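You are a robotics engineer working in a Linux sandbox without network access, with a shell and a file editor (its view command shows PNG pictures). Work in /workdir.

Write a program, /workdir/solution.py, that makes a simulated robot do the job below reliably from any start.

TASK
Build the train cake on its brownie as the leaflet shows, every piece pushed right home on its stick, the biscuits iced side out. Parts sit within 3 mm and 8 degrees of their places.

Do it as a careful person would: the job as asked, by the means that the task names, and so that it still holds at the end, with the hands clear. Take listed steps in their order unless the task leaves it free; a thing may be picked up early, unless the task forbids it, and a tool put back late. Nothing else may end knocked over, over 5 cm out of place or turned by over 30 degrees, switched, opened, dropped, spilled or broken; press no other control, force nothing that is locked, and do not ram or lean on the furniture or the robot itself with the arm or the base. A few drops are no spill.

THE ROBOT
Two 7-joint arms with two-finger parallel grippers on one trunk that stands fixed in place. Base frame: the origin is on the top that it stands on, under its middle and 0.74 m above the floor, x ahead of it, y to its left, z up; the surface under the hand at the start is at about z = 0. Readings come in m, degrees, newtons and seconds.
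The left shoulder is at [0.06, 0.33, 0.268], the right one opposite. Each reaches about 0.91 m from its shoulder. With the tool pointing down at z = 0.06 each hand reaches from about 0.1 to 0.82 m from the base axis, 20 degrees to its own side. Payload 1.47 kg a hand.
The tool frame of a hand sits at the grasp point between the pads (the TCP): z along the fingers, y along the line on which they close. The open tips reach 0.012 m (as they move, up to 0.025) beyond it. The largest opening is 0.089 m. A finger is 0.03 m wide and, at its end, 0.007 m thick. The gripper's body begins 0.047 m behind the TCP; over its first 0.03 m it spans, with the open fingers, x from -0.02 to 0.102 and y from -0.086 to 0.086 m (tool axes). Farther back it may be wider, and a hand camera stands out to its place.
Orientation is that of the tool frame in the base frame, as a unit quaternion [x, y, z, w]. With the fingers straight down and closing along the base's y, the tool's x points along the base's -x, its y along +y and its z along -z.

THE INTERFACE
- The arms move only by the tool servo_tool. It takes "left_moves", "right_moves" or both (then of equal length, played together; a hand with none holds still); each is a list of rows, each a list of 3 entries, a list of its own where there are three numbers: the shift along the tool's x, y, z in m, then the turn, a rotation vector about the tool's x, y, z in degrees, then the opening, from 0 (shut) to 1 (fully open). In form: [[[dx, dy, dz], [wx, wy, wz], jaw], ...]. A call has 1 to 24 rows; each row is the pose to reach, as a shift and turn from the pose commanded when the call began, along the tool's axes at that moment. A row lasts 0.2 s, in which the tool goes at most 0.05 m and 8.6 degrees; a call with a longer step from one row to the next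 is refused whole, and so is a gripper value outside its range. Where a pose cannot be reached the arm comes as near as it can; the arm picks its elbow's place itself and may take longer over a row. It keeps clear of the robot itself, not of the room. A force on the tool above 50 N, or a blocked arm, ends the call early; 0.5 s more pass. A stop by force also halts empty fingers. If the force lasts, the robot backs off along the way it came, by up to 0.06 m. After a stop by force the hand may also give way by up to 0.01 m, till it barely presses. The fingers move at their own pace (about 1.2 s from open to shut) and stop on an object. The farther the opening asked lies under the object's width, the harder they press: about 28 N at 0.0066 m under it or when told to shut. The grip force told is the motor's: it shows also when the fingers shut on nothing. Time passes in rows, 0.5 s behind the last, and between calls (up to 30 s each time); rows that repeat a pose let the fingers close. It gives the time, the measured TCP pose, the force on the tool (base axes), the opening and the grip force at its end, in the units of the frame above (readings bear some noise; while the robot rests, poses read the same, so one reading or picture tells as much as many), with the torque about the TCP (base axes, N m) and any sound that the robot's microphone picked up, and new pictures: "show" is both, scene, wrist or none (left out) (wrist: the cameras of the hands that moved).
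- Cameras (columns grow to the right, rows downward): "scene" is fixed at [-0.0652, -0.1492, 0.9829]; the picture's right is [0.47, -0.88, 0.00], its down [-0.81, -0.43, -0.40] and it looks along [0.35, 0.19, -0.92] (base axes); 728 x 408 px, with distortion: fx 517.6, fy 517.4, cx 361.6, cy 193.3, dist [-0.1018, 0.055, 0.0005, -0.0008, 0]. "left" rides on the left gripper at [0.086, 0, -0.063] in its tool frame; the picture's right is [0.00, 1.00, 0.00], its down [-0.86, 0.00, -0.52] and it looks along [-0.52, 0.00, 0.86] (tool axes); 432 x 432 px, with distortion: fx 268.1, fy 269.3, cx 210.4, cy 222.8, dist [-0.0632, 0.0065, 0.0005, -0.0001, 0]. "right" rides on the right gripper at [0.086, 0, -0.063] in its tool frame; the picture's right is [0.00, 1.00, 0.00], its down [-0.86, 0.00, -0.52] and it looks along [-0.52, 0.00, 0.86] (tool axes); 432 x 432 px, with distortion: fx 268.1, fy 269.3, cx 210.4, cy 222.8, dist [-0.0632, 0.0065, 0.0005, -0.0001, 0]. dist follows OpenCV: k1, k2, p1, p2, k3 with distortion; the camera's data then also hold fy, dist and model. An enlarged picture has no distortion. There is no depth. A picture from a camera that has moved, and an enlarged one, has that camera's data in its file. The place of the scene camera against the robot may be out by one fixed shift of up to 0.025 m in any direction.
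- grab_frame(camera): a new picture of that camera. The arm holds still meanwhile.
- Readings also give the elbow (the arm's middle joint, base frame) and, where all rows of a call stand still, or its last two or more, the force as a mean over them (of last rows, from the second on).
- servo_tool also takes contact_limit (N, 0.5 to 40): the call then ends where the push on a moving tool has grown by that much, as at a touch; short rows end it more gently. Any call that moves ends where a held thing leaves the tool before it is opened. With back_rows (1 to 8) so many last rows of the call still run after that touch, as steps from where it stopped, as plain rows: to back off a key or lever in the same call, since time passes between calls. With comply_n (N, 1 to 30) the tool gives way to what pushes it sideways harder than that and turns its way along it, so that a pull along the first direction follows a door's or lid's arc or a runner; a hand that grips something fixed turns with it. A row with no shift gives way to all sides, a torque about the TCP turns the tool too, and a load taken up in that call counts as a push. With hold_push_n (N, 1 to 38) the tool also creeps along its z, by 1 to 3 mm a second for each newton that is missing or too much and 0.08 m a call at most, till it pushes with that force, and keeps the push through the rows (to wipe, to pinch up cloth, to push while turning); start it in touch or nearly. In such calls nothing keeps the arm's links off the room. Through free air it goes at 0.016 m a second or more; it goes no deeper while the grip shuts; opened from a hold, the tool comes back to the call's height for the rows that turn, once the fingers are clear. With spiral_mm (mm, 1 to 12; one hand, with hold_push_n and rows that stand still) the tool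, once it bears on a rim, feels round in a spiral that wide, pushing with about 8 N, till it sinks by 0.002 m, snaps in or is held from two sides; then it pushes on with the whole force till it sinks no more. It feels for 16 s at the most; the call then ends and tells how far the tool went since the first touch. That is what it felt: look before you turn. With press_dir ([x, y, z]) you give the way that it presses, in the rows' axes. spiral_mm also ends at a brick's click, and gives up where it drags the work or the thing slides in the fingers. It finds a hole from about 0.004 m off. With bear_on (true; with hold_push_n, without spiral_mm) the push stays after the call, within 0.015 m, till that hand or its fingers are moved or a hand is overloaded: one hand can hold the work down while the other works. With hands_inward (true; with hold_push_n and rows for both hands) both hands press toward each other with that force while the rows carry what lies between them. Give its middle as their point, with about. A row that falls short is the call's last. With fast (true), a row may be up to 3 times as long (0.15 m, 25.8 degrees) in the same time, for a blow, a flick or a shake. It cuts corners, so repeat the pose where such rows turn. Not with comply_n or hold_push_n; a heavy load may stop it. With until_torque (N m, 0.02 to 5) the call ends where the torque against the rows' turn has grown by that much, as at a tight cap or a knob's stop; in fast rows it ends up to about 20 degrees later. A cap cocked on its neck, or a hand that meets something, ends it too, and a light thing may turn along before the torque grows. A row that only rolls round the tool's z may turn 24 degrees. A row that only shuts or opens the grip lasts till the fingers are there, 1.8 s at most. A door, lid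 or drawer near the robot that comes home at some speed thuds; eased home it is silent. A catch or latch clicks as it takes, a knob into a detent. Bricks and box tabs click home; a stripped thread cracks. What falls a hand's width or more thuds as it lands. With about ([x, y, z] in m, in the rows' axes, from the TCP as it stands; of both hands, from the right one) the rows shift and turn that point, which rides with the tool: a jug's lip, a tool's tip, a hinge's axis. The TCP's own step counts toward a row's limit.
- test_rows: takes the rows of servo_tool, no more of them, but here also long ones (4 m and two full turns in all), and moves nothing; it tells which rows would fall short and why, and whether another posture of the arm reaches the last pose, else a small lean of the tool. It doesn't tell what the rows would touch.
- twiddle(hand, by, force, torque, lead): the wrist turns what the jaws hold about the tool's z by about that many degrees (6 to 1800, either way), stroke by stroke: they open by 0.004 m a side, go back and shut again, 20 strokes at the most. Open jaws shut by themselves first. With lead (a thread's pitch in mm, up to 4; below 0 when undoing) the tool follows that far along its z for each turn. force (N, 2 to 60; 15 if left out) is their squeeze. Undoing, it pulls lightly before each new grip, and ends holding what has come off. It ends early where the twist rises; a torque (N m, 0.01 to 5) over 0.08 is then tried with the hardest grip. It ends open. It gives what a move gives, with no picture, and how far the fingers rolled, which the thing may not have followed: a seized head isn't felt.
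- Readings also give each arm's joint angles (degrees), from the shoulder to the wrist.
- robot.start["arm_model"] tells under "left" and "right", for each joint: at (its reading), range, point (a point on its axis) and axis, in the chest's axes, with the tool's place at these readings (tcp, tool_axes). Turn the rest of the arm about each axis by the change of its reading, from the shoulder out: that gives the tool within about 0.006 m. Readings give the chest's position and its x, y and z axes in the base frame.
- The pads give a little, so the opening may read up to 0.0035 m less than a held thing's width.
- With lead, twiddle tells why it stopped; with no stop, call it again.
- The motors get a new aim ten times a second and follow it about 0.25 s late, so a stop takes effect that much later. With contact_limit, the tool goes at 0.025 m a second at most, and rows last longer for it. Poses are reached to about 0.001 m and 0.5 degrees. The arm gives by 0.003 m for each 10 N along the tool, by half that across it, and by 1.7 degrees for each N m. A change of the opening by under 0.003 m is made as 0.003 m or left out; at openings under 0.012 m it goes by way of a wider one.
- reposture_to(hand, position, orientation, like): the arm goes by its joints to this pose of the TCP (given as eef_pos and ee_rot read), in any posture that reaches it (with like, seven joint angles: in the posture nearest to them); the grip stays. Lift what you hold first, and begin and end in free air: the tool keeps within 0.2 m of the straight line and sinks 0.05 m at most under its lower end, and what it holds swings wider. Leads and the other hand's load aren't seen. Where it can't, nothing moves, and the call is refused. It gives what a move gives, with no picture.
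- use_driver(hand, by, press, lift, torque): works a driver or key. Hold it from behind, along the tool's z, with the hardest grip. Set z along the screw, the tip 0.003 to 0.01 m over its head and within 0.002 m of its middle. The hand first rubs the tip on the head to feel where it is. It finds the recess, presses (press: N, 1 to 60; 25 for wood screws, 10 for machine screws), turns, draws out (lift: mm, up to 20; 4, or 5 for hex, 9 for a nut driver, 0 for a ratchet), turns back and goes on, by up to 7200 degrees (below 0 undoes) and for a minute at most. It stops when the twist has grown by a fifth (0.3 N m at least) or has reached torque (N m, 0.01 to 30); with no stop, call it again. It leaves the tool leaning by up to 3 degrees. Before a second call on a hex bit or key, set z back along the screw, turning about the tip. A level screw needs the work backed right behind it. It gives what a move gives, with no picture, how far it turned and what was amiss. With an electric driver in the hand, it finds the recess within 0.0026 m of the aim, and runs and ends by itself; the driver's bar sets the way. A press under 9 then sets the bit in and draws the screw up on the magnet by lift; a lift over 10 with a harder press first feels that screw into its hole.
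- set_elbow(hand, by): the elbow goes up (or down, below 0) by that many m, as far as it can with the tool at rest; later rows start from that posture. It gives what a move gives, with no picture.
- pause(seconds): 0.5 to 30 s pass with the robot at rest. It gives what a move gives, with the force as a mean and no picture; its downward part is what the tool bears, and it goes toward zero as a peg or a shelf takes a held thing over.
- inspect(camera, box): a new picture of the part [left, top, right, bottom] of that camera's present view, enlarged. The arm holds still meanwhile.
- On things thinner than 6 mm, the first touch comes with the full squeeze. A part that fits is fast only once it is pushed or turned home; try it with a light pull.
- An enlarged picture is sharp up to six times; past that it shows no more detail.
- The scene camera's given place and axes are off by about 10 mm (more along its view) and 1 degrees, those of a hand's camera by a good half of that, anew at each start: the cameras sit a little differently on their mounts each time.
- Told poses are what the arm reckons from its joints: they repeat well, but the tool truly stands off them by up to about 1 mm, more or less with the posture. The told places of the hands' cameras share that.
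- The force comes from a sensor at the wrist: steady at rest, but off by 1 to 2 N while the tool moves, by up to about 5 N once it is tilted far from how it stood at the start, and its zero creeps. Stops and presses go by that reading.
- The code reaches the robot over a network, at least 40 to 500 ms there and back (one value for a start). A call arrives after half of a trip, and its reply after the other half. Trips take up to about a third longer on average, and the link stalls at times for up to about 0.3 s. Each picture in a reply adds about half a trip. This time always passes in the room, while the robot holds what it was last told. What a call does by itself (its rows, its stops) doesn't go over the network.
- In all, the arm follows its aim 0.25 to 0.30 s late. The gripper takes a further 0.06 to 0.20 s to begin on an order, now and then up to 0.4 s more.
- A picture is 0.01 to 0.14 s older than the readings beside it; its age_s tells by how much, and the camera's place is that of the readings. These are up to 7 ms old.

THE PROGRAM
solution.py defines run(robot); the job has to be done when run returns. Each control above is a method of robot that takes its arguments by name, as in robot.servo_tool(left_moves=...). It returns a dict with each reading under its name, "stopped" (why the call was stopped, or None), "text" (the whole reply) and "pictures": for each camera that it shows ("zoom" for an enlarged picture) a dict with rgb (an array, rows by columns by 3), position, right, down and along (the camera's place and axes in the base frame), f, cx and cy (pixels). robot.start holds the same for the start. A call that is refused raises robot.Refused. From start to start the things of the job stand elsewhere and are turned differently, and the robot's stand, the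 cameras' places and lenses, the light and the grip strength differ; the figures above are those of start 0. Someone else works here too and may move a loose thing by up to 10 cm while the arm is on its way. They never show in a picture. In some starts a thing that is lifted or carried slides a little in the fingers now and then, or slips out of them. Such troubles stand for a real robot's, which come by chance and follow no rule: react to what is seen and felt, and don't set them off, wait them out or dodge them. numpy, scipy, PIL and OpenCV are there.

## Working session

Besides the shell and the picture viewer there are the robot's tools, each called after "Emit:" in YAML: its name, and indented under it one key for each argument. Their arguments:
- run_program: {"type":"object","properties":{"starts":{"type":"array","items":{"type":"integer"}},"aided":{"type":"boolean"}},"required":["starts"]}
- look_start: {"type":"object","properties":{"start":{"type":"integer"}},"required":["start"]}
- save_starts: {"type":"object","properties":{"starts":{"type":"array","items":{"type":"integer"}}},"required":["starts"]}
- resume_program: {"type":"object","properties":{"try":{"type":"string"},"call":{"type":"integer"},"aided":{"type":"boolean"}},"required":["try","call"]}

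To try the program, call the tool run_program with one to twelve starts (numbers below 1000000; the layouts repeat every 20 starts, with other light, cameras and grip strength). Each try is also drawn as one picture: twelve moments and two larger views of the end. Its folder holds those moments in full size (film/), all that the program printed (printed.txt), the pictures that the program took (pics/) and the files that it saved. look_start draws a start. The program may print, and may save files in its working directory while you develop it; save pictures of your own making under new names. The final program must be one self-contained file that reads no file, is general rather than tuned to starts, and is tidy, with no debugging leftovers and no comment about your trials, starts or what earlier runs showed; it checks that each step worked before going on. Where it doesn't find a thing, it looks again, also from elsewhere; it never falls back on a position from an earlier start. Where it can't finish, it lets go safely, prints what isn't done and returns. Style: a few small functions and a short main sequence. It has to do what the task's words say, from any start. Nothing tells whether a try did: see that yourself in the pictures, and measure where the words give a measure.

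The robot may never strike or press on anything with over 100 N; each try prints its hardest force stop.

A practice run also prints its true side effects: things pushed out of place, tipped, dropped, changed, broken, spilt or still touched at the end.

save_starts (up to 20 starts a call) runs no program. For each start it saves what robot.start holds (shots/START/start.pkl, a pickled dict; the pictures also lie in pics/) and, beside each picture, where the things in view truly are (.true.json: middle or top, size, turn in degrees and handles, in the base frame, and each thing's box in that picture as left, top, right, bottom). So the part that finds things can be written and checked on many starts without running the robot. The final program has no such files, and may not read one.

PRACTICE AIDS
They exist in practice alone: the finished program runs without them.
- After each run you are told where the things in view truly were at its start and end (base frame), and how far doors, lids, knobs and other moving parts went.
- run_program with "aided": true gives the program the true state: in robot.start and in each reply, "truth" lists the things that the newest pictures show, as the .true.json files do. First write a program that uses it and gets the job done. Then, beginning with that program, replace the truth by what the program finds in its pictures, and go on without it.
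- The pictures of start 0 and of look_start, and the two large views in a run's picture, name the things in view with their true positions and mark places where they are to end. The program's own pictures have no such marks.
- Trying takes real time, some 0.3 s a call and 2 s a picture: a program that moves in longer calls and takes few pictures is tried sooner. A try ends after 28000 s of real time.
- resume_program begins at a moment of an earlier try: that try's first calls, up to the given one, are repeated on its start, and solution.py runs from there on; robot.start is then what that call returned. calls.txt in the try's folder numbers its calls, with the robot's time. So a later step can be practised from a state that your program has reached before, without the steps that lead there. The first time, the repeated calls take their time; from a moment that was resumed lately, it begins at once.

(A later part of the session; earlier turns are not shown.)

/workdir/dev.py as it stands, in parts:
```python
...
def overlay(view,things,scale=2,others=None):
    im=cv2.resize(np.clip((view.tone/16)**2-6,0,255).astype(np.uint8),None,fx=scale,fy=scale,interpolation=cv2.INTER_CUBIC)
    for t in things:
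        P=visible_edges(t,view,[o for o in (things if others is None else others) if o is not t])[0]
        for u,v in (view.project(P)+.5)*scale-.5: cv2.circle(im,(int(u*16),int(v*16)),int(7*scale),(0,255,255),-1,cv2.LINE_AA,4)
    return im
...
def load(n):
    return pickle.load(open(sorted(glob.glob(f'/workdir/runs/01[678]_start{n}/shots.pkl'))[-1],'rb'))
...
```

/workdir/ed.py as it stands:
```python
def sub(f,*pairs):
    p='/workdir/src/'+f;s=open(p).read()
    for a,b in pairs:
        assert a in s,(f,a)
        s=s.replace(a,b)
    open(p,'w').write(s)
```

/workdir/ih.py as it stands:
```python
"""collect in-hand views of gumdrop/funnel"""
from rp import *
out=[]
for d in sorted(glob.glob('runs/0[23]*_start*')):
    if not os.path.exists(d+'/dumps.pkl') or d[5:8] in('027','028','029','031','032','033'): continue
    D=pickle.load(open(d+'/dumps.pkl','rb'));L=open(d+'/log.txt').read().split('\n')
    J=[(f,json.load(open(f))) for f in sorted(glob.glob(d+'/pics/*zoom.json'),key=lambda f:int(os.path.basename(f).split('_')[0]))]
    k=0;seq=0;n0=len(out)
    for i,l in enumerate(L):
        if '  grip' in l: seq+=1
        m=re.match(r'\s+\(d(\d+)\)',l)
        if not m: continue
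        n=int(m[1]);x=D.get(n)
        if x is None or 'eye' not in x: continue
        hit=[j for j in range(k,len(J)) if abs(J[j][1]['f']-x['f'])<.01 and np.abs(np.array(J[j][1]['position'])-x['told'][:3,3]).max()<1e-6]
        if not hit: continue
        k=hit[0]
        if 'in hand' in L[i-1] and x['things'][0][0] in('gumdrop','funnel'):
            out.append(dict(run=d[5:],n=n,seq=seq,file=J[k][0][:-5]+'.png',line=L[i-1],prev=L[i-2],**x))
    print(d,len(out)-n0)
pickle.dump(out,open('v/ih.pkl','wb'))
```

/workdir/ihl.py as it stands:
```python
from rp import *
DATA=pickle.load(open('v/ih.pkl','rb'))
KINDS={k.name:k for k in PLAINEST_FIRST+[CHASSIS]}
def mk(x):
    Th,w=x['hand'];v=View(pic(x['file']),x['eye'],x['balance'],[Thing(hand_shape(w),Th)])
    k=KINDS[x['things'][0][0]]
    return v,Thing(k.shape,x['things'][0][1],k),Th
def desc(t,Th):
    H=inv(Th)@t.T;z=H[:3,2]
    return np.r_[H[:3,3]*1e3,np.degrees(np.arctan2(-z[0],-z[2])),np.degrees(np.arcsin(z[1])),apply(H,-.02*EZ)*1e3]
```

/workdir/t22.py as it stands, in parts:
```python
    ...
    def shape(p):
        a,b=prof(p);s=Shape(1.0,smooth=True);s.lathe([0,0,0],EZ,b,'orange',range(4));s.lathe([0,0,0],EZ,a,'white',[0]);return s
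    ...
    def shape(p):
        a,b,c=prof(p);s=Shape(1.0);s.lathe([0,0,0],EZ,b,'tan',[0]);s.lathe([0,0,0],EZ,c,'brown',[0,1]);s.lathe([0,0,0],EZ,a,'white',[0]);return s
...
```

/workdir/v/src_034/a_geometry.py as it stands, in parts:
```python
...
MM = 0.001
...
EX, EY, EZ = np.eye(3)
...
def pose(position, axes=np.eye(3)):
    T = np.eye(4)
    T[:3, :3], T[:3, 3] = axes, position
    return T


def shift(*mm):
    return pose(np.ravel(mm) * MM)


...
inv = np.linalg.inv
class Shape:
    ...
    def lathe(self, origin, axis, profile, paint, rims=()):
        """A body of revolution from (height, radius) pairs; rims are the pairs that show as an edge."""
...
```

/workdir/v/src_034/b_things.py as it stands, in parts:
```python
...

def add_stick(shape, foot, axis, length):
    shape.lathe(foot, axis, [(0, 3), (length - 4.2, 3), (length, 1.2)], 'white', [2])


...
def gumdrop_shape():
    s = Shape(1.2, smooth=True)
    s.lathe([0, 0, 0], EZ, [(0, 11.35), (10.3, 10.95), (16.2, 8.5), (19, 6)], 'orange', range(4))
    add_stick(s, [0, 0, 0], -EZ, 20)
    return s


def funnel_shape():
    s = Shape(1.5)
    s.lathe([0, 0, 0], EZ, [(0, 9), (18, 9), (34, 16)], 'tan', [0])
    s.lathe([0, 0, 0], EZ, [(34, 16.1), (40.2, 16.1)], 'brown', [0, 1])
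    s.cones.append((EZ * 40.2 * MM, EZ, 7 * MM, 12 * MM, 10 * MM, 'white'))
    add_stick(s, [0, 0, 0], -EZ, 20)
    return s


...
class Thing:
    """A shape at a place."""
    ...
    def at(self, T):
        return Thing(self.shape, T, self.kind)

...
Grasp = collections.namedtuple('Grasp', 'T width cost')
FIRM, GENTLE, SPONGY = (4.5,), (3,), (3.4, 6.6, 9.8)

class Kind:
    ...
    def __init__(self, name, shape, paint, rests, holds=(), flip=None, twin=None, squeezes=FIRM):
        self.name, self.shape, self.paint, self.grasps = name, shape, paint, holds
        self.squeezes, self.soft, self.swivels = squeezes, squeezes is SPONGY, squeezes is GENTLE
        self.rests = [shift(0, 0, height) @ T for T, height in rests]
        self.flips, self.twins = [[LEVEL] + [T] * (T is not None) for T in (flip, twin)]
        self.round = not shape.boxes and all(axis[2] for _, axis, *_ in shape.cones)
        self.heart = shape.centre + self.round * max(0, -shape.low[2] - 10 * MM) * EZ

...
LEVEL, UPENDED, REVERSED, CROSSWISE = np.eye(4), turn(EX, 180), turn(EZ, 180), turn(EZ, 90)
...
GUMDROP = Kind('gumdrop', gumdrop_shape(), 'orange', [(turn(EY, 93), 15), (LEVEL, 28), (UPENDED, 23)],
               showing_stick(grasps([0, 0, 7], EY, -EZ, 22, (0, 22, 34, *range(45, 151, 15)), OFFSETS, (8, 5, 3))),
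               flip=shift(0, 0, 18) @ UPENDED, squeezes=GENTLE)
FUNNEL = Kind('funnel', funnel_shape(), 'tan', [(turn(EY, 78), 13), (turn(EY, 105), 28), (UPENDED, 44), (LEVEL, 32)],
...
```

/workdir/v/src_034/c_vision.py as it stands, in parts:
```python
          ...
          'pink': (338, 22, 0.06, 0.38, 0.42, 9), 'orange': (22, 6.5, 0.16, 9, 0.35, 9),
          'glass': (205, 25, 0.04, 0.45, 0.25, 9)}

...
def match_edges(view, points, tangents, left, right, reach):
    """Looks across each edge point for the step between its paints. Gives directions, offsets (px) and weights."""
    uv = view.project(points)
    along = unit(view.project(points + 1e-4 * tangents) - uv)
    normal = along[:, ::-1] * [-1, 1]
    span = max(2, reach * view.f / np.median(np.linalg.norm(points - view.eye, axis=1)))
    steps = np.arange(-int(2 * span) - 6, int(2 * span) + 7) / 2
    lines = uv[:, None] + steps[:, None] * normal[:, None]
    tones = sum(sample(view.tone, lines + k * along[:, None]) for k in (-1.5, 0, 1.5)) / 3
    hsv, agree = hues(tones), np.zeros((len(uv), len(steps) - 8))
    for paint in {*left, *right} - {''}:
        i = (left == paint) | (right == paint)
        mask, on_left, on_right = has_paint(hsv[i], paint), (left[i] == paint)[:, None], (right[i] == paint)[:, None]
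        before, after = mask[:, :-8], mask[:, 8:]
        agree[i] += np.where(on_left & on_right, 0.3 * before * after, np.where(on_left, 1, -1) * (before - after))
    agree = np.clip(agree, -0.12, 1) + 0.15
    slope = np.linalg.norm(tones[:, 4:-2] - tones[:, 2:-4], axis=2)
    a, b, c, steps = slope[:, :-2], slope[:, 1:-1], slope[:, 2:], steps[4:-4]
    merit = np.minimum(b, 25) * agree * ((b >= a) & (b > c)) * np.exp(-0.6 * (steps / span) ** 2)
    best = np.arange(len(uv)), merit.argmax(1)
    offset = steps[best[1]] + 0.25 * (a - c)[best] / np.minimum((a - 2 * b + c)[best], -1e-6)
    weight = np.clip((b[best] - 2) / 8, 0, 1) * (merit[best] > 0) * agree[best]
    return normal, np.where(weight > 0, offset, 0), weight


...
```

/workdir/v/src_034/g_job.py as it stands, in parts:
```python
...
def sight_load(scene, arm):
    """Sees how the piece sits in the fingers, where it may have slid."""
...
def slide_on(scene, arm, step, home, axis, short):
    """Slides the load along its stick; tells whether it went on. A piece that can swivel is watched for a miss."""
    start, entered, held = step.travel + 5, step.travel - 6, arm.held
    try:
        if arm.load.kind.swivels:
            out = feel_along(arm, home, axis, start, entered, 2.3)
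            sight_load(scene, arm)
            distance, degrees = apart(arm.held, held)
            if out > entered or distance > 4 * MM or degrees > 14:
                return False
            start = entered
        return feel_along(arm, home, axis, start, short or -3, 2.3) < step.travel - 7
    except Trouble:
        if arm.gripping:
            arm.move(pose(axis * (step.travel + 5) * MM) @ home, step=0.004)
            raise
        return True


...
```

```bash
cd /workdir; export OMP_NUM_THREADS=1 OPENBLAS_NUM_THREADS=1; cat ed.py; python - <<'E'
from ed import sub
sub('b_things.py',
("""def add_stick(shape, foot, axis, length):
    shape.lathe(foot, axis, [(0, 3), (length - 4.2, 3), (length, 1.2)], 'white', [2])""",
"""def add_stick(shape, foot, axis, length, paint='white'):
    shape.lathe(foot, axis, [(0, 3), (length - 4.2, 3), (length, 1.2)], paint, [2])"""),
("""[(0, 11.35), (10.3, 10.95), (16.2, 8.5), (19, 6)], 'orange', range(4))
    add_stick(s, [0, 0, 0], -EZ, 20)""","""[(0, 11.5), (11, 11.5), (18, 8), (20.2, 1.4)], 'orange', range(4))
    add_stick(s, [0, 0, 0], -EZ, 20, 'pale')"""),
("""10 * MM, 'white'))
    add_stick(s, [0, 0, 0], -EZ, 20)""","""10 * MM, 'white'))
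    add_stick(s, [0, 0, 0], -EZ, 20, 'pale')"""),
("FIRM, GENTLE, SPONGY = (4.5,), (3,), (3.4, 6.6, 9.8)","FIRM, SPONGY = (4.5,), (3.4, 6.6, 9.8)"),
("self.squeezes, self.soft, self.swivels = squeezes, squeezes is SPONGY, squeezes is GENTLE","self.squeezes, self.soft = squeezes, squeezes is not FIRM"),
("        self.heart = shape.centre + self.round * max(0, -shape.low[2] - 10 * MM) * EZ","        self.pegged = self.round and self.soft\n        self.heart = shape.centre + self.pegged * 10 * MM * EZ"),
("EY, -EZ, 22, (0, 22","EY, -EZ, 23, (0, 22"),
("flip=shift(0, 0, 18) @ UPENDED, squeezes=GENTLE)","flip=shift(0, 0, 18) @ UPENDED, squeezes=(4,))"),
("              squeezes=GENTLE)","              squeezes=(3,))"))
sub('c_vision.py',
("'glass': (205, 25, 0.04, 0.45, 0.25, 9)}","'glass': (205, 25, 0.04, 0.45, 0.25, 9), 'pale': (0, 190, -1, 0.4, -1, 9)}"),
("        agree[i] += np.where(on_left & on_right, 0.3 * before * after, np.where(on_left, 1, -1) * (before - after))",
"        agree[i] += (1 * on_left - on_right) * (before - after) + 0.3 * before * after * (on_left & on_right | (paint == 'pale'))"))
sub('g_job.py',("kind.swivels","kind.pegged"))
E
cat > t23.py <<'E'
"""replay in-hand sequences with the present estimator"""
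from ihl import *
import functools
@functools.lru_cache
def dumps(run): return pickle.load(open(f'runs/{run}/dumps.pkl','rb'))
def others_of(x):
    D=dumps(x['run'])
    for n in (x['n']+1,x['n']-1,x['n']-2,x['n']-3):
        if n in D and D[n]['others']:
            o=[Thing(KINDS[k].shape,T,KINDS[k]) for k,T in D[n]['others']+D[n]['things'] if k in KINDS and k!=x['things'][0][0]]
            return o
    return []
class FakeArm:
    gripping=True
    def get(s,n): return s.opening if n=='opening' else 0
    def look(s,p): return s.view
class FakeScene:
    def others(s): return s.o
LOG=[]
def note(*a): LOG.append(a)
dump=lambda *a:None
import dev;dev.note=note;dev.dump=dump
arm,scene,last=FakeArm(),FakeScene(),None;ims=[]
which=sys.argv[1];show_=[int(a) for a in sys.argv[2:]]
for i,x in enumerate(DATA):
    if not x['things'][0][0].startswith(which): continue
    v,t,Th=mk(x);arm.view,arm.T,arm.opening,scene.o=v,Th,x['hand'][1],others_of(x)
    if (x['run'],x['seq'])!=last:
        last=x['run'],x['seq'];d=np.array(re.findall(r'-?\d+\.\d',x['line'].split('d<')[1])[:6],float)
        H=inv(Th)@t.T;arm.held=pose(H[:3,3]-d[:3]*MM,Rotation.from_rotvec(-np.radians(d[3:])).as_matrix()@H[:3,:3])
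        arm.load=t.at(Th@arm.held);arm.width=.023 if which=='gum' else .0315 if arm.opening>.025 else .018
        print('--',x['run'],' '*10,np.round(desc(arm.load,Th),1)[[0,1,2,3,5,6,7]])
    try: sight_load(scene,arm)
    except Trouble as e: print(i,e);continue
    print('%3d %.2f %2d'%(i,LOG[-1][1],LOG[-1][2]),'old',x['line'].split('hand')[1].split()[0],'%4.0f'%desc(t,Th)[3],np.round(desc(arm.load,Th),1)[[0,1,2,3,5,6,7]],'F' if 'felt' in x['prev'] else '')
    if i in show_:
        im=overlay(v,[arm.load],others=scene.o)[...,::-1];im=cv2.resize(im,(500,500));cv2.putText(im,str(i),(5,25),0,.8,(0,0,255),2);ims.append(im)
if ims:
    while len(ims)%3: ims.append(ims[0]*0)
    cv2.imwrite('v/m.jpg',np.vstack([np.hstack(ims[i:i+3]) for i in range(0,len(ims),3)]))
E
python t23.py gum
```

```text
def sub(f,*pairs):
    p='/workdir/src/'+f;s=open(p).read()
    for a,b in pairs:
        assert a in s,(f,a)
        s=s.replace(a,b)
    open(p,'w').write(s)
-- 026_start45            [-3.8 -0.1 26.7 45.  10.4 -0.2 40.9]
  0 0.93  1 old 0.86   46 [-2.4  0.3 26.2 45.8 12.   0.5 40.2] 
  1 0.99  1 old 0.68   46 [-2.3 -0.3 27.4 45.8 12.  -0.1 41.3] 
  2 0.98  1 old 0.65   46 [-2.2 -0.5 27.7 45.6 12.1 -0.4 41.7] 
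  3 0.95  1 old 0.80   46 [-1.4 -0.3 26.8 45.8 13.  -0.2 40.8] F
-- 026_start8            [11.8 -0.  28.8 21.9 19.3  0.  47.4]
  8 0.98  1 old 0.75   25 [10.1 -0.8 30.5 22.2 17.6 -0.9 49. ] 
  9 0.85  1 old 0.81   25 [11.1 -0.5 29.4 22.3 18.7 -0.5 47.9] 
 10 0.86  1 old 0.85   23 [11.5 -0.4 29.3 22.3 19.  -0.4 47.8] 
 11 0.95  1 old 0.81   24 [11.3 -0.4 29.6 21.5 18.6 -0.4 48.2] F
-- 034_start31            [11.3 -0.1 28.6 21.6 18.7 -0.1 47.2]
 13 0.97  1 old 0.69   -5 [10.7 -0.3 30.  22.6 18.4  0.1 48.4] 
 14 0.96  1 old 0.84    2 [12.5 -0.  31.  22.6 20.1  0.3 49.5] 
 15 0.98  1 old 0.82    7 [12.6  0.  30.6 22.6 20.3  0.3 49.1] 
 16 0.96  1 old 0.81   11 [12.5 -0.3 30.9 22.8 20.3 -0.  49.4] 
 17 0.97  1 old 0.84   19 [12.3 -0.3 30.6 22.8 20.  -0.  49.1] 
 18 0.94  1 old 0.87   19 [10.7 -0.3 28.7 20.5 17.7  0.1 47.4] F
-- 034_start31            [11.6  0.  28.4 21.8 19.1  0.1 47. ]
 19 0.84 12 old 0.95   -7 [  3.6  -0.2  32.  -18.   -2.6  -0.2  51. ] 
 20 0.86  1 old 0.97   -6 [  4.2  -0.3  32.5 -19.   -2.3  -0.3  51.4] 
 21 0.86  1 old 1.00   -7 [  4.7  -0.2  31.8 -18.8  -1.7  -0.2  50.8] 
 22 0.87  1 old 0.99  -10 [  3.9  -0.5  33.  -19.9  -2.9  -0.4  51.8] F
-- 034_start32            [ 7.7  0.  28.9 22.1 15.2  0.1 47.5]
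 30 0.95  1 old 0.74   25 [ 7.3  0.7 30.4 23.7 15.4  0.4 48.7] 
 31 0.96  1 old 0.86   23 [ 6.9  1.2 30.4 23.2 14.8  0.6 48.8] 
 32 1.00  1 old 0.97   24 [ 6.8  1.  30.1 23.5 14.8  0.5 48.5] 
 33 0.97  1 old 0.90   25 [ 6.5  1.  30.6 20.2 13.4  0.6 49.4] F
-- 034_start33            [11.4 -0.  28.8 22.  18.8 -0.  47.4]
 38 0.96  1 old 0.87   24 [11.1 -0.1 29.7 23.7 19.1  0.1 48. ] 
 39 0.95  1 old 0.90   23 [10.5 -0.2 30.6 23.3 18.4  0.1 49. ] 
 40 0.95  1 old 0.94   23 [10.3 -0.1 30.7 23.7 18.4  0.1 49. ] 
 41 0.95  1 old 0.97   24 [10.4 -0.1 30.1 25.8 19.1  0.1 48.1] F
-- 034_start34            [-3.8  0.  27.2 44.8 10.3  0.2 41.3]
 46 0.85  2 old 0.68   41 [-2.6 -0.4 29.7 43.3 11.2 -0.7 44.3] 
 47 0.95  1 old 0.47   35 [-1.6 -1.1 30.  43.  12.  -1.4 44.6] 
 48 0.90  1 old 0.65   -4 [ 0.5 -1.  28.2 45.1 14.6 -1.3 42.3] 
 49 1.00  1 old 0.85   38 [-0.9 -1.1 29.8 44.2 13.  -1.4 44.1] F
 50 0.99  1 old 0.82   52 [-1.2 -0.9 29.7 43.5 12.6 -1.2 44.2] 
 51 0.84  1 old 0.60   36 [-1.1 -1.  29.7 43.9 12.8 -1.2 44.1] 
-- 034_start34            [-4.4  0.  26.6 45.3  9.8  0.  40.7]
 52 0.93  1 old 0.91   46 [-3.2 -1.  25.9 46.1 11.3 -1.5 39.7] 
 53 0.99  1 old 0.65   48 [-2.8  0.2 26.  45.5 11.4 -0.3 40.1] 
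 54 0.99  1 old 0.60   46 [-2.6 -0.9 26.  46.2 11.9 -1.5 39.8] 
 55 0.98  1 old 0.64   46 [-2.7 -1.  26.5 46.  11.7 -1.5 40.4] 
 56 0.88  2 old 0.70   48 [-5.4 -0.8 23.7 45.   8.8 -1.3 37.8] F
 57 0.89  1 old 0.76   53 [-6.7 -0.8 24.4 44.3  7.3 -1.  38.7] 
 58 0.97  1 old 0.61   54 [-7.1  0.2 23.3 51.7  8.6  0.  35.7] 
-- 034_start34            [-5.1 -0.1 27.6 34.4  6.2 -0.1 44.1]
 59 0.86  4 old 0.79   57 [-6.2 -0.6 29.3 35.2  5.3 -0.6 45.7] 
-- 034_start34            [-5.5 -0.  27.4 33.9  5.7  0.1 44. ]
 60 0.84  1 old 0.62   33 [-5.6 -0.6 28.1 36.3  6.3 -0.5 44.2] 
 61 0.98  1 old 0.60   -6 [-4.7 -1.  28.7 36.8  7.2 -0.9 44.7] 
 62 0.96  1 old 0.89   34 [-4.8 -0.2 27.3 36.2  7.  -0.  43.5] 
 63 0.97  1 old 0.72   25 [-3.9 -0.7 27.9 36.9  8.1 -0.6 43.9] 
 64 0.88  1 old 0.76   38 [-3.9 -0.7 27.8 36.8  8.1 -0.5 43.9] 
 65 0.98  1 old 0.74   -3 [-2.7 -1.  27.1 38.   9.6 -0.8 42.8] 
-- 034_start34            [11.4 -0.1 29.1 22.1 18.9 -0.3 47.6]
 66 0.76 12 old 0.63  -10 [  3.7  -1.1  34.  -15.5  -1.6  -0.9  53.2] 
 67 0.81  3 old 0.86  -38 [  3.   -0.4  34.2 -15.5  -2.4  -0.6  53.5] 
 68 0.84  5 old 0.82  -38 [ -1.4  -0.9  39.5 -33.3 -12.4  -1.   56.2] 
 69 0.82  1 old 0.87  -38 [ -1.5  -1.1  39.5 -35.3 -13.   -1.1  55.8] 
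 70 0.86  4 old 0.84  -37 [ -3.5  -1.2  42.3 -35.3 -15.   -1.1  58.7] F
-- 034_start34            [ 14.8  -0.1  19.1 120.1  32.1  -0.3   9.1]
 71 0.94  1 old 0.90  121 [ 13.6  -0.2  19.9 126.5  29.6  -0.2   8. ] 
-- 034_start34            [ 6.3 -0.  20.6 90.  26.3 -0.  20.6]
 72 0.92  1 old 0.94   88 [ 6.   0.2 21.3 88.7 26.   0.5 21.7] 
-- 034_start34            [ 7.2  0.  19.4 90.1 27.2  0.  19.3]
 73 0.90  1 old 0.94   88 [ 6.6  0.2 20.2 88.4 26.6  0.3 20.8] 
-- 034_start35            [11.1 -0.  28.3 21.9 18.5 -0.  46.8]
 74 0.90  1 old 0.92   24 [10.4 -0.4 29.6 23.8 18.5 -0.4 47.9] 
 75 0.88  1 old 0.82   24 [11.7 -0.9 29.1 23.3 19.6 -1.1 47.5] 
 76 0.97  1 old 0.86   24 [11.7 -0.8 29.1 23.2 19.6 -0.9 47.5] 
 77 0.93  1 old 0.92   24 [11.8 -0.8 29.1 23.2 19.7 -0.9 47.5] F
-- 034_start36            [11.1  0.  28.4 22.  18.6  0.  46.9]
 82 0.91  1 old 0.78   21 [10.6 -0.3 29.4 22.9 18.4  0.1 47.8] 
 83 0.98  1 old 0.96   24 [11.8 -0.5 29.1 22.6 19.5  0.2 47.6] 
 84 0.97  1 old 0.92   23 [11.1 -0.2 29.3 21.8 18.5  0.7 47.9] 
 85 0.95  1 old 0.81   23 [11.2 -0.2 29.  20.3 18.1  0.8 47.7] F
-- 034_start37            [-4.2  0.  26.5 44.9  9.9 -0.  40.7]
 91 0.98  1 old 0.81   43 [-4.1 -0.9 27.1 42.8  9.5 -1.2 41.8] 
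 92 0.85  1 old 0.55   42 [-3.3 -0.9 26.4 42.5 10.2 -1.1 41.1] 
 93 0.99  1 old 0.59   43 [-2.8 -1.1 26.4 43.  10.8 -1.2 41. ] 
 94 0.94  1 old 0.64   47 [-3.7 -1.2 26.3 46.2 10.7 -1.2 40.2] F
 95 0.84  1 old 0.59   38 [-4.9 -1.  26.1 47.9  9.9 -1.  39.5] 
 96 0.97  1 old 0.52   32 [-4.4  0.2 26.1 47.1 10.2  0.2 39.8] 
 97 0.97  1 old 0.60   55 [-3.6  0.3 25.8 48.3 11.4  0.2 39.1] 
 98 0.80  1 old 0.74   50 [-5.3  0.3 26.6 45.2  8.9  0.2 40.7] F
-- 034_start38            [ 7.9  0.  28.4 21.9 15.4  0.  46.9]
104 0.97  1 old 0.81   23 [ 7.7  0.6 29.6 23.3 15.6  0.6 47.9] 
105 0.98  1 old 0.89   23 [ 8.5  0.9 29.3 23.1 16.4  0.8 47.7] 
106 0.98  1 old 0.96   24 [ 7.9  0.8 29.5 21.9 15.4  0.7 48.1] 
107 0.87  1 old 0.84   25 [ 8.1  0.9 29.8 19.4 14.7  0.8 48.7] F
-- 034_start39            [11.7  0.  28.6 22.3 19.2  0.  47.1]
112 0.86  1 old 0.68   22 [11.  -0.1 29.5 23.4 18.9  0.1 47.8] 
113 0.91  1 old 0.83   24 [ 9.8 -0.1 29.7 23.1 17.6  0.1 48.1] 
114 0.91  1 old 0.87   23 [ 9.8 -0.2 30.4 22.4 17.4 -0.1 48.9] 
115 0.95  1 old 0.77   -5 [ 9.4 -0.2 30.2 21.  16.5 -0.  48.9] F
116 0.95  1 old 0.75   26 [10.2 -0.4 29.8 22.3 17.7 -0.2 48.3] 
117 0.89  1 old 0.61   29 [11.   0.6 29.6 22.1 18.6  0.8 48.1] 
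118 0.80 12 old 0.71   26 [10.9  0.8 29.4 22.3 18.5  1.  47.9] 
119 0.85  1 old 0.81   23 [11.1  0.8 29.9 22.3 18.7  0.9 48.4] 
120 0.91  1 old 0.84   23 [10.7  0.6 29.5 22.1 18.2  0.8 48. ] 
121 0.89  1 old 0.83   21 [10.9  0.8 29.3 22.4 18.5  1.  47.8] F
-- 034_start46            [12.1 -0.1 27.9 22.  19.7 -0.2 46.5]
126 0.97  1 old 0.91   24 [12.1  0.5 29.2 23.2 20.  -0.2 47.6] 
127 0.93  1 old 0.85   23 [10.8 -0.8 29.9 22.8 18.5 -1.9 48.3] 
128 0.92  1 old 0.88   24 [10.9 -1.2 29.5 23.3 18.8 -2.1 47.9] 
129 0.88  1 old 0.85   23 [10.6 -1.  29.8 22.1 18.1 -1.8 48.4] F
-- 034_start48            [11.2  0.  28.3 21.9 18.7  0.1 46.9]
135 0.99  1 old 0.94   18 [ 9.6  0.8 29.3 18.9 16.1  0.7 48.3] 
136 0.98  1 old 0.97   18 [10.7  0.2 30.4 18.5 17.   0.  49.4] 
137 0.98  1 old 0.96   20 [ 9.9  0.3 30.7 18.8 16.4  0.2 49.6] 
138 0.97  1 old 0.97   20 [10.6  0.3 30.4 20.1 17.5  0.1 49.2] F
139 0.98  1 old 0.96   19 [10.4  0.2 29.8 18.6 16.8  0.2 48.8] 
140 0.99  1 old 0.95   20 [10.5  0.5 30.7 19.5 17.1  0.5 49.6] 
141 0.97  7 old 0.93   21 [ 3.5  0.4 25.8 13.9  8.3  0.5 45.2] F
142 0.96  1 old 0.91   21 [ 7.4  0.4 22.3 20.6 14.5  0.9 41. ] 
143 1.00  1 old 0.94   21 [ 7.9  0.3 21.8 20.6 14.9  1.  40.5] 
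144 1.00  3 old 0.93   20 [ 4.3  0.2 15.4 20.2 11.2  0.8 34.2] F
-- 034_start48            [11.2 -0.1 27.8 22.  18.7 -0.1 46.3]
145 0.71 12 old 0.74    7 [ 6.4  0.  31.7  4.7  8.1  0.6 51.6] 
146 0.77 12 old 0.77   -5 [ 4.5  0.2 32.6 -7.3  2.   0.7 52.5] 
147 0.83  8 old 0.83   -6 [ 6.2  0.2 28.4 -7.7  3.5  0.6 48.2] 
148 0.88  1 old 0.84   -8 [ 5.7  0.4 28.9 -9.2  2.5  0.7 48.7] 
149 0.77 12 old 0.81  -11 [ -0.4   0.5  30.3 -36.5 -12.3   0.7  46.4] F
-- 034_start49            [ 7.7  0.1 29.  22.2 15.3  0.2 47.5]
150 0.98  1 old 0.77   20 [ 7.7 -0.4 29.8 22.9 15.5  0.5 48.2] 
151 0.99  1 old 0.93   23 [ 7.7 -0.5 30.  22.9 15.4  0.8 48.4] 
152 1.00  1 old 0.96   25 [ 7.3 -0.7 30.4 22.4 14.9  0.6 48.9] 
153 0.90  1 old 0.97   -2 [ 7.3 -0.7 30.3 20.5 14.3  0.6 49. ] F
154 0.95  1 old 0.81   -1 [ 7.5 -0.4 29.8 20.5 14.5  0.9 48.5] 
155 0.99  1 old 0.87    2 [ 7.6 -0.5 30.  20.5 14.6  0.7 48.7] 
156 1.00  1 old 0.86    3 [ 7.7 -0.6 29.6 24.2 15.9  0.4 47.8] F
-- 034_start49            [11.5 -0.  28.1 22.3 19.1 -0.  46.6]
157 0.43 12 old 0.57   -5 [ 4.5 -0.1 31.9 -4.   3.1 -0.  51.9] 
158 0.61 12 old 0.66   -8 [ 7.2 -0.3 30.2 -3.4  6.  -0.1 50.1] 
159 0.62 12 old 0.70  -19 [ -0.5  -0.5  32.5 -35.8 -12.2  -0.2  48.7] 
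160 0.68 12 old 0.68  -23 [  1.7  -0.7  29.3 -37.7 -10.6  -0.2  45.1] F
```

```bash
cd /workdir; export OMP_NUM_THREADS=1 OPENBLAS_NUM_THREADS=1; python t23.py gum 19 22 56 66 141 145 147 157 158 > /dev/null; awk '/===== dome/{f=1} f' runs/034_start31/log.txt | grep -v 'flips' | grep -v '    out' | cut -c1-150 | sed -n '18,48p'
```

```text
1758 plan right 0.34 grasp 0 strain [0.3] crowd [0.0] checks 10 <[257.5 64.2 137.3] az -2 lean 2 to -36>
1762   in hand 0.82 1 @[8.7 0.4 32.5] d<[1.2 0.0 -0.3] [-0.2 5.8 0.0]> 6.30
     (d100)
1763   base 0.90 @[229.8 65.3 79.3] d<[0.7 -0.3 0.8] [-0.1 0.3 0.1]>
     (d101)
1764 plan right 0.49 grasp 0 strain [0.4] crowd [0.0] checks 13 <[260.6 64.2 138.3] az -7 lean 8 to -15>
1768   in hand 0.81 1 @[9.3 -0.1 32.7] d<[0.6 -0.5 0.2] [0.1 3.6 -0.0]> 5.90
     (d102)
1769   base 0.91 @[230.0 65.6 79.2] d<[0.2 0.3 -0.1] [0.1 -0.1 -0.1]>
     (d103)
1773   in hand 0.84 8 @[10.1 -0.2 32.9] d<[0.7 -0.1 0.2] [0.0 7.6 -0.0]> 5.70
     (d104)
1774   base 0.87 @[229.6 65.3 79.3] d<[-0.4 -0.3 0.1] [-0.3 -0.2 0.1]>
     (d105)
1789   felt to 14
1791   in hand 0.87 2 @[8.9 -0.1 30.9] d<[-1.2 0.1 -2.0] [-0.0 -0.1 0.0]> 6.10
     (d106)
1811   felt to 5
1818   base 0.89 @[229.6 65.2 78.9] d<[0.0 -0.2 -0.3] [-0.3 -0.1 -0.1]>
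     (d107)
1819   seated dome 0.50 5 <[-0.0 -1.0 -5.6] [3.5 0.2 0.0]>
     (d108)
1836   base 0.86 @[228.1 66.5 81.2] d<[-1.5 1.3 2.3] [0.6 -0.1 -0.3]>
     (d109)
1836   seated dome 0.14 5 <[-0.0 0.0 -0.9] [-0.0 -0.0 0.0]>
     (d110)
1849   recheck gumdrop 0.16 @[265.8 63.5 131.6] d<[1.9 -0.8 17.6] az -13 lean 3 to 139>
1869   search gumdrop 0.26 @[255.9 -31.2 19.7]
1881   recheck gumdrop 0.56 @[278.9 60.6 117.0] d<[15.1 -3.7 4.0] [5.3 3.8 -4.1]>
1881   confirm brownie 0.70 @[260.7 65.1 70.1] d<[-1.1 0.1 3.5] [-0.7 0.3 -0.4]>
1881   confirm gumdrop 0.67 @[279.6 60.8 117.1] d<[0.6 0.2 0.1] [0.1 -0.1 -0.0]>
```

View /workdir/v/m.jpg

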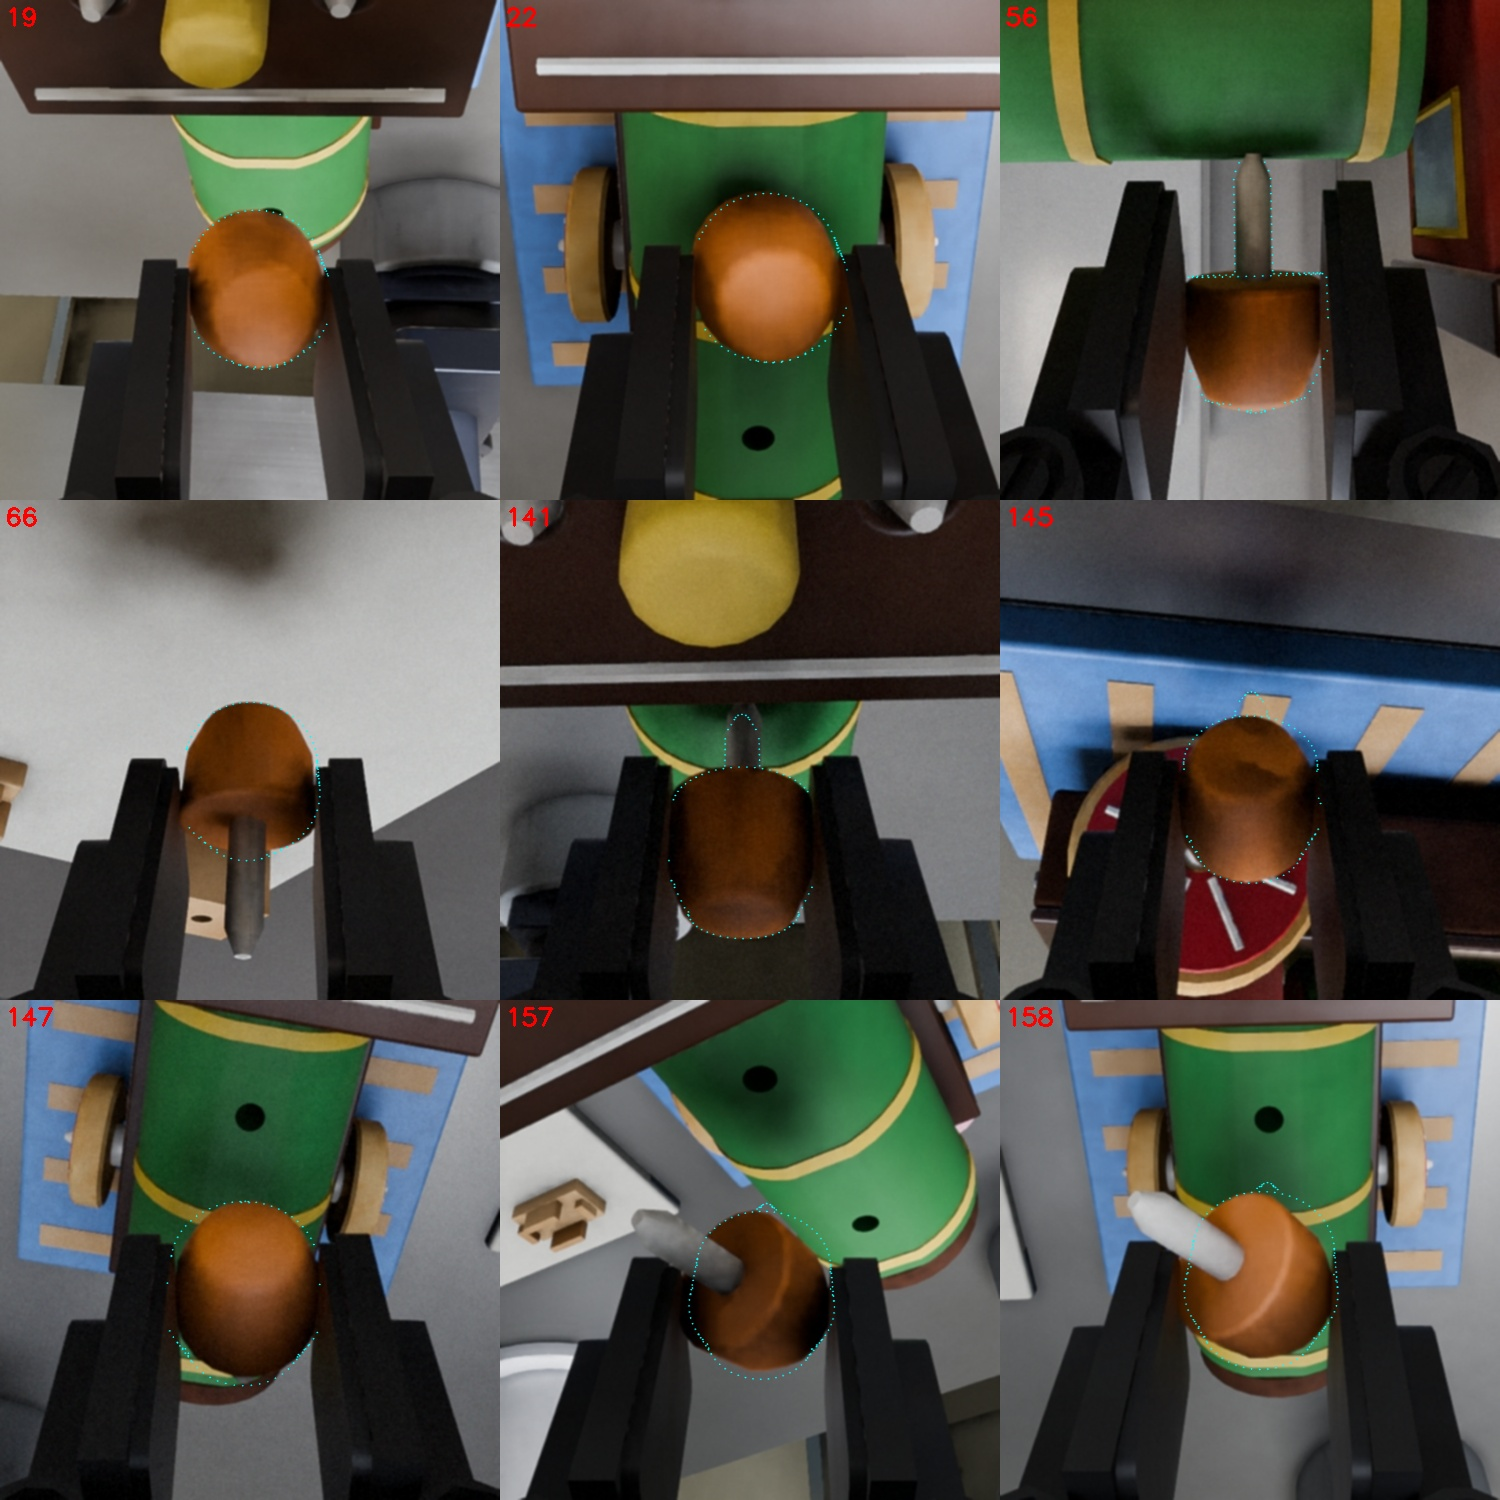

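```bash
cd /workdir; export OMP_NUM_THREADS=1 OPENBLAS_NUM_THREADS=1; python t23.py fun | awk '{print}' | cut -c1-90; sed -e "s/'in hand' in L\[i-1\]/'seated' in L[i-1]/; s/ and x\['things'\]\[0\]\[0\] in('gumdrop','funnel')//; s#v/ih.pkl#v/seat.pkl#; s/for j in range(k,len(J))/for j in range(k,len(J))/" ih.py > ih2.py; python ih2.py | tail -3
```

```text
-- 026_start45            [27.   0.1 36.7 60.1 44.3  0.2 46.6]
  4 0.93  1 old 0.89   60 [26.5 -0.6 37.  59.6 43.8 -0.2 47.2] 
  5 0.93  1 old 0.92   60 [27.6  1.  35.8 59.7 44.9  1.3 45.9] 
  6 0.88  1 old 0.89   60 [27.6  1.2 35.8 59.7 44.9  1.5 45.9] 
  7 0.89  1 old 0.88   59 [27.2  1.1 36.7 59.1 44.3  1.4 47. ] F
-- 026_start8            [ 1.4 -0.1 22.6 75.4 20.8 -0.1 27.6]
 12 0.89  1 old 0.83   75 [ 0.8  0.4 23.  75.2 20.1  0.3 28.1] 
-- 034_start31            [21.5  0.  44.9 44.9 35.6  0.1 59. ]
 23 0.95  1 old 0.93   45 [21.8 -1.  44.7 44.7 35.9 -1.  58.9] 
 24 0.93  1 old 0.78   45 [20.6 -0.8 44.6 45.  34.8 -0.9 58.8] 
 25 0.91  1 old 0.82   45 [20.9 -0.5 44.9 45.2 35.1 -0.6 59. ] 
 26 0.92  1 old 0.83   48 [21.1 -0.7 44.1 46.8 35.7 -1.  57.8] F
 27 0.87  1 old 0.80   48 [20.2 -0.3 44.9 46.2 34.7 -0.6 58.7] 
 28 0.85  1 old 0.77   47 [19.8  0.1 45.1 46.4 34.3 -0.3 58.9] 
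 29 0.89  1 old 0.82   44 [19.3 -0.  46.  44.3 33.2 -0.3 60.3] F
-- 034_start32            [20.7  0.  45.  45.3 34.9  0.  59. ]
 34 0.91  1 old 0.84   45 [20.8  0.  44.7 44.2 34.7  0.1 59.1] 
 35 0.90  1 old 0.76   44 [22.   0.9 44.7 44.2 35.9  0.9 59.1] 
 36 0.90  1 old 0.74   44 [22.1  1.3 44.6 44.8 36.2  1.3 58.8] 
 37 0.93  1 old 0.84   43 [21.7  1.2 45.4 43.4 35.4  1.1 59.9] F
-- 034_start33            [17.7 -0.1 44.3 45.3 31.9 -0.1 58.3]
 42 0.87  1 old 0.81   45 [17.   0.1 44.9 45.1 31.1 -0.1 59. ] 
 43 0.91  1 old 0.91   45 [15.1 -1.  44.3 45.  29.3 -1.1 58.5] 
 44 0.91  1 old 0.81   45 [15.  -0.6 44.4 45.2 29.2 -0.7 58.5] 
 45 0.88  1 old 0.88   43 [14.4 -0.8 45.1 43.  28.1 -0.9 59.8] F
-- 034_start35            [17.1  0.1 41.6 45.  31.2  0.1 55.8]
 78 0.91  1 old 0.81   45 [17.  -0.3 40.9 44.9 31.1  0.2 55.1] 
 79 0.86  1 old 0.74   46 [15.3  1.1 42.1 45.2 29.5  1.5 56.2] 
 80 0.85  1 old 0.71   47 [15.3  0.9 42.  45.3 29.5  1.3 56.1] 
 81 0.88  1 old 0.82   46 [15.5  1.4 42.5 45.1 29.6  1.8 56.6] F
-- 034_start36            [30.4 -0.  24.  75.  49.7 -0.1 29.2]
 86 0.92  1 old 0.93   74 [29.9  0.1 24.3 74.5 49.2  0.7 29.6] 
-- 034_start36            [21.2  0.  44.5 44.6 35.2  0.  58.8]
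 87 0.95  1 old 0.83   45 [21.9  0.5 44.1 44.8 36.   0.8 58.3] 
 88 0.87  1 old 0.83   46 [20.4  1.9 45.6 45.2 34.5  2.2 59.7] 
 89 0.89  1 old 0.85   46 [20.6  1.8 46.5 45.2 34.7  2.1 60.6] 
 90 0.87  1 old 0.86   45 [20.2  1.8 46.3 43.9 34.1  2.1 60.7] F
-- 034_start37            [42.5 -0.1 14.9 90.4 62.5 -0.2 14.7]
 99 0.95  1 old 0.93   90 [42.8 -0.4 14.3 90.4 62.7 -0.5 14.2] 
-- 034_start37            [21.  -0.1 45.1 44.7 35.  -0.2 59.3]
100 0.94  1 old 0.82   45 [21.5  0.2 43.5 44.6 35.6  0.  57.7] 
101 0.88  1 old 0.72   44 [20.1 -1.3 45.  44.7 34.1 -1.4 59.3] 
102 0.88  1 old 0.70   48 [20.  -1.1 45.  44.9 34.1 -1.2 59.1] 
103 0.88  1 old 0.79   47 [19.4 -1.1 45.5 43.6 33.2 -1.2 59.9] F
-- 034_start38            [21.3  0.  44.  45.2 35.5  0.1 58.1]
108 0.90  1 old 0.89   45 [21.5  0.9 43.9 45.1 35.7  0.9 58. ] 
109 0.89  2 old 0.73   46 [21.9 -0.1 45.7 45.5 36.2 -0.  59.7] 
110 0.88  1 old 0.72   46 [21.7  0.2 46.4 45.7 36.   0.2 60.4] 
111 0.85  1 old 0.80   42 [21.3  0.  46.1 42.2 34.7  0.1 60.9] F
-- 034_start39            [22.3 -0.1 43.7 45.5 36.5 -0.1 57.7]
122 0.88  1 old 0.85   45 [23.  -0.4 43.5 45.2 37.2 -0.2 57.6] 
123 0.90  1 old 0.72   46 [22.  -0.6 44.2 45.7 36.4 -0.4 58.2] 
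124 0.90  1 old 0.72   48 [22.  -0.5 44.4 45.7 36.3 -0.4 58.4] 
125 0.87  1 old 0.79   45 [20.7 -0.7 45.4 42.1 34.1 -0.5 60.2] F
-- 034_start46            [36.2  0.1 14.  89.7 56.2  0.1 14.1]
130 0.86  1 old 0.86   89 [36.3 -0.5 14.1 89.7 56.3 -0.2 14.3] 
-- 034_start46            [21.8  0.2 44.  44.9 35.9  0.3 58.1]
131 0.93  1 old 0.82   45 [21.8  0.2 44.1 45.  35.9  0.7 58.2] 
132 0.92  1 old 0.80   46 [19.4  1.7 44.4 45.4 33.7  2.2 58.4] 
133 0.91  1 old 0.84   46 [19.2  1.8 44.5 45.8 33.6  2.4 58.5] 
134 0.88  1 old 0.89   45 [18.9  1.5 44.6 44.9 33.1  2.  58.8] F
runs/034_start46 15
runs/034_start48 25
runs/034_start49 27
```

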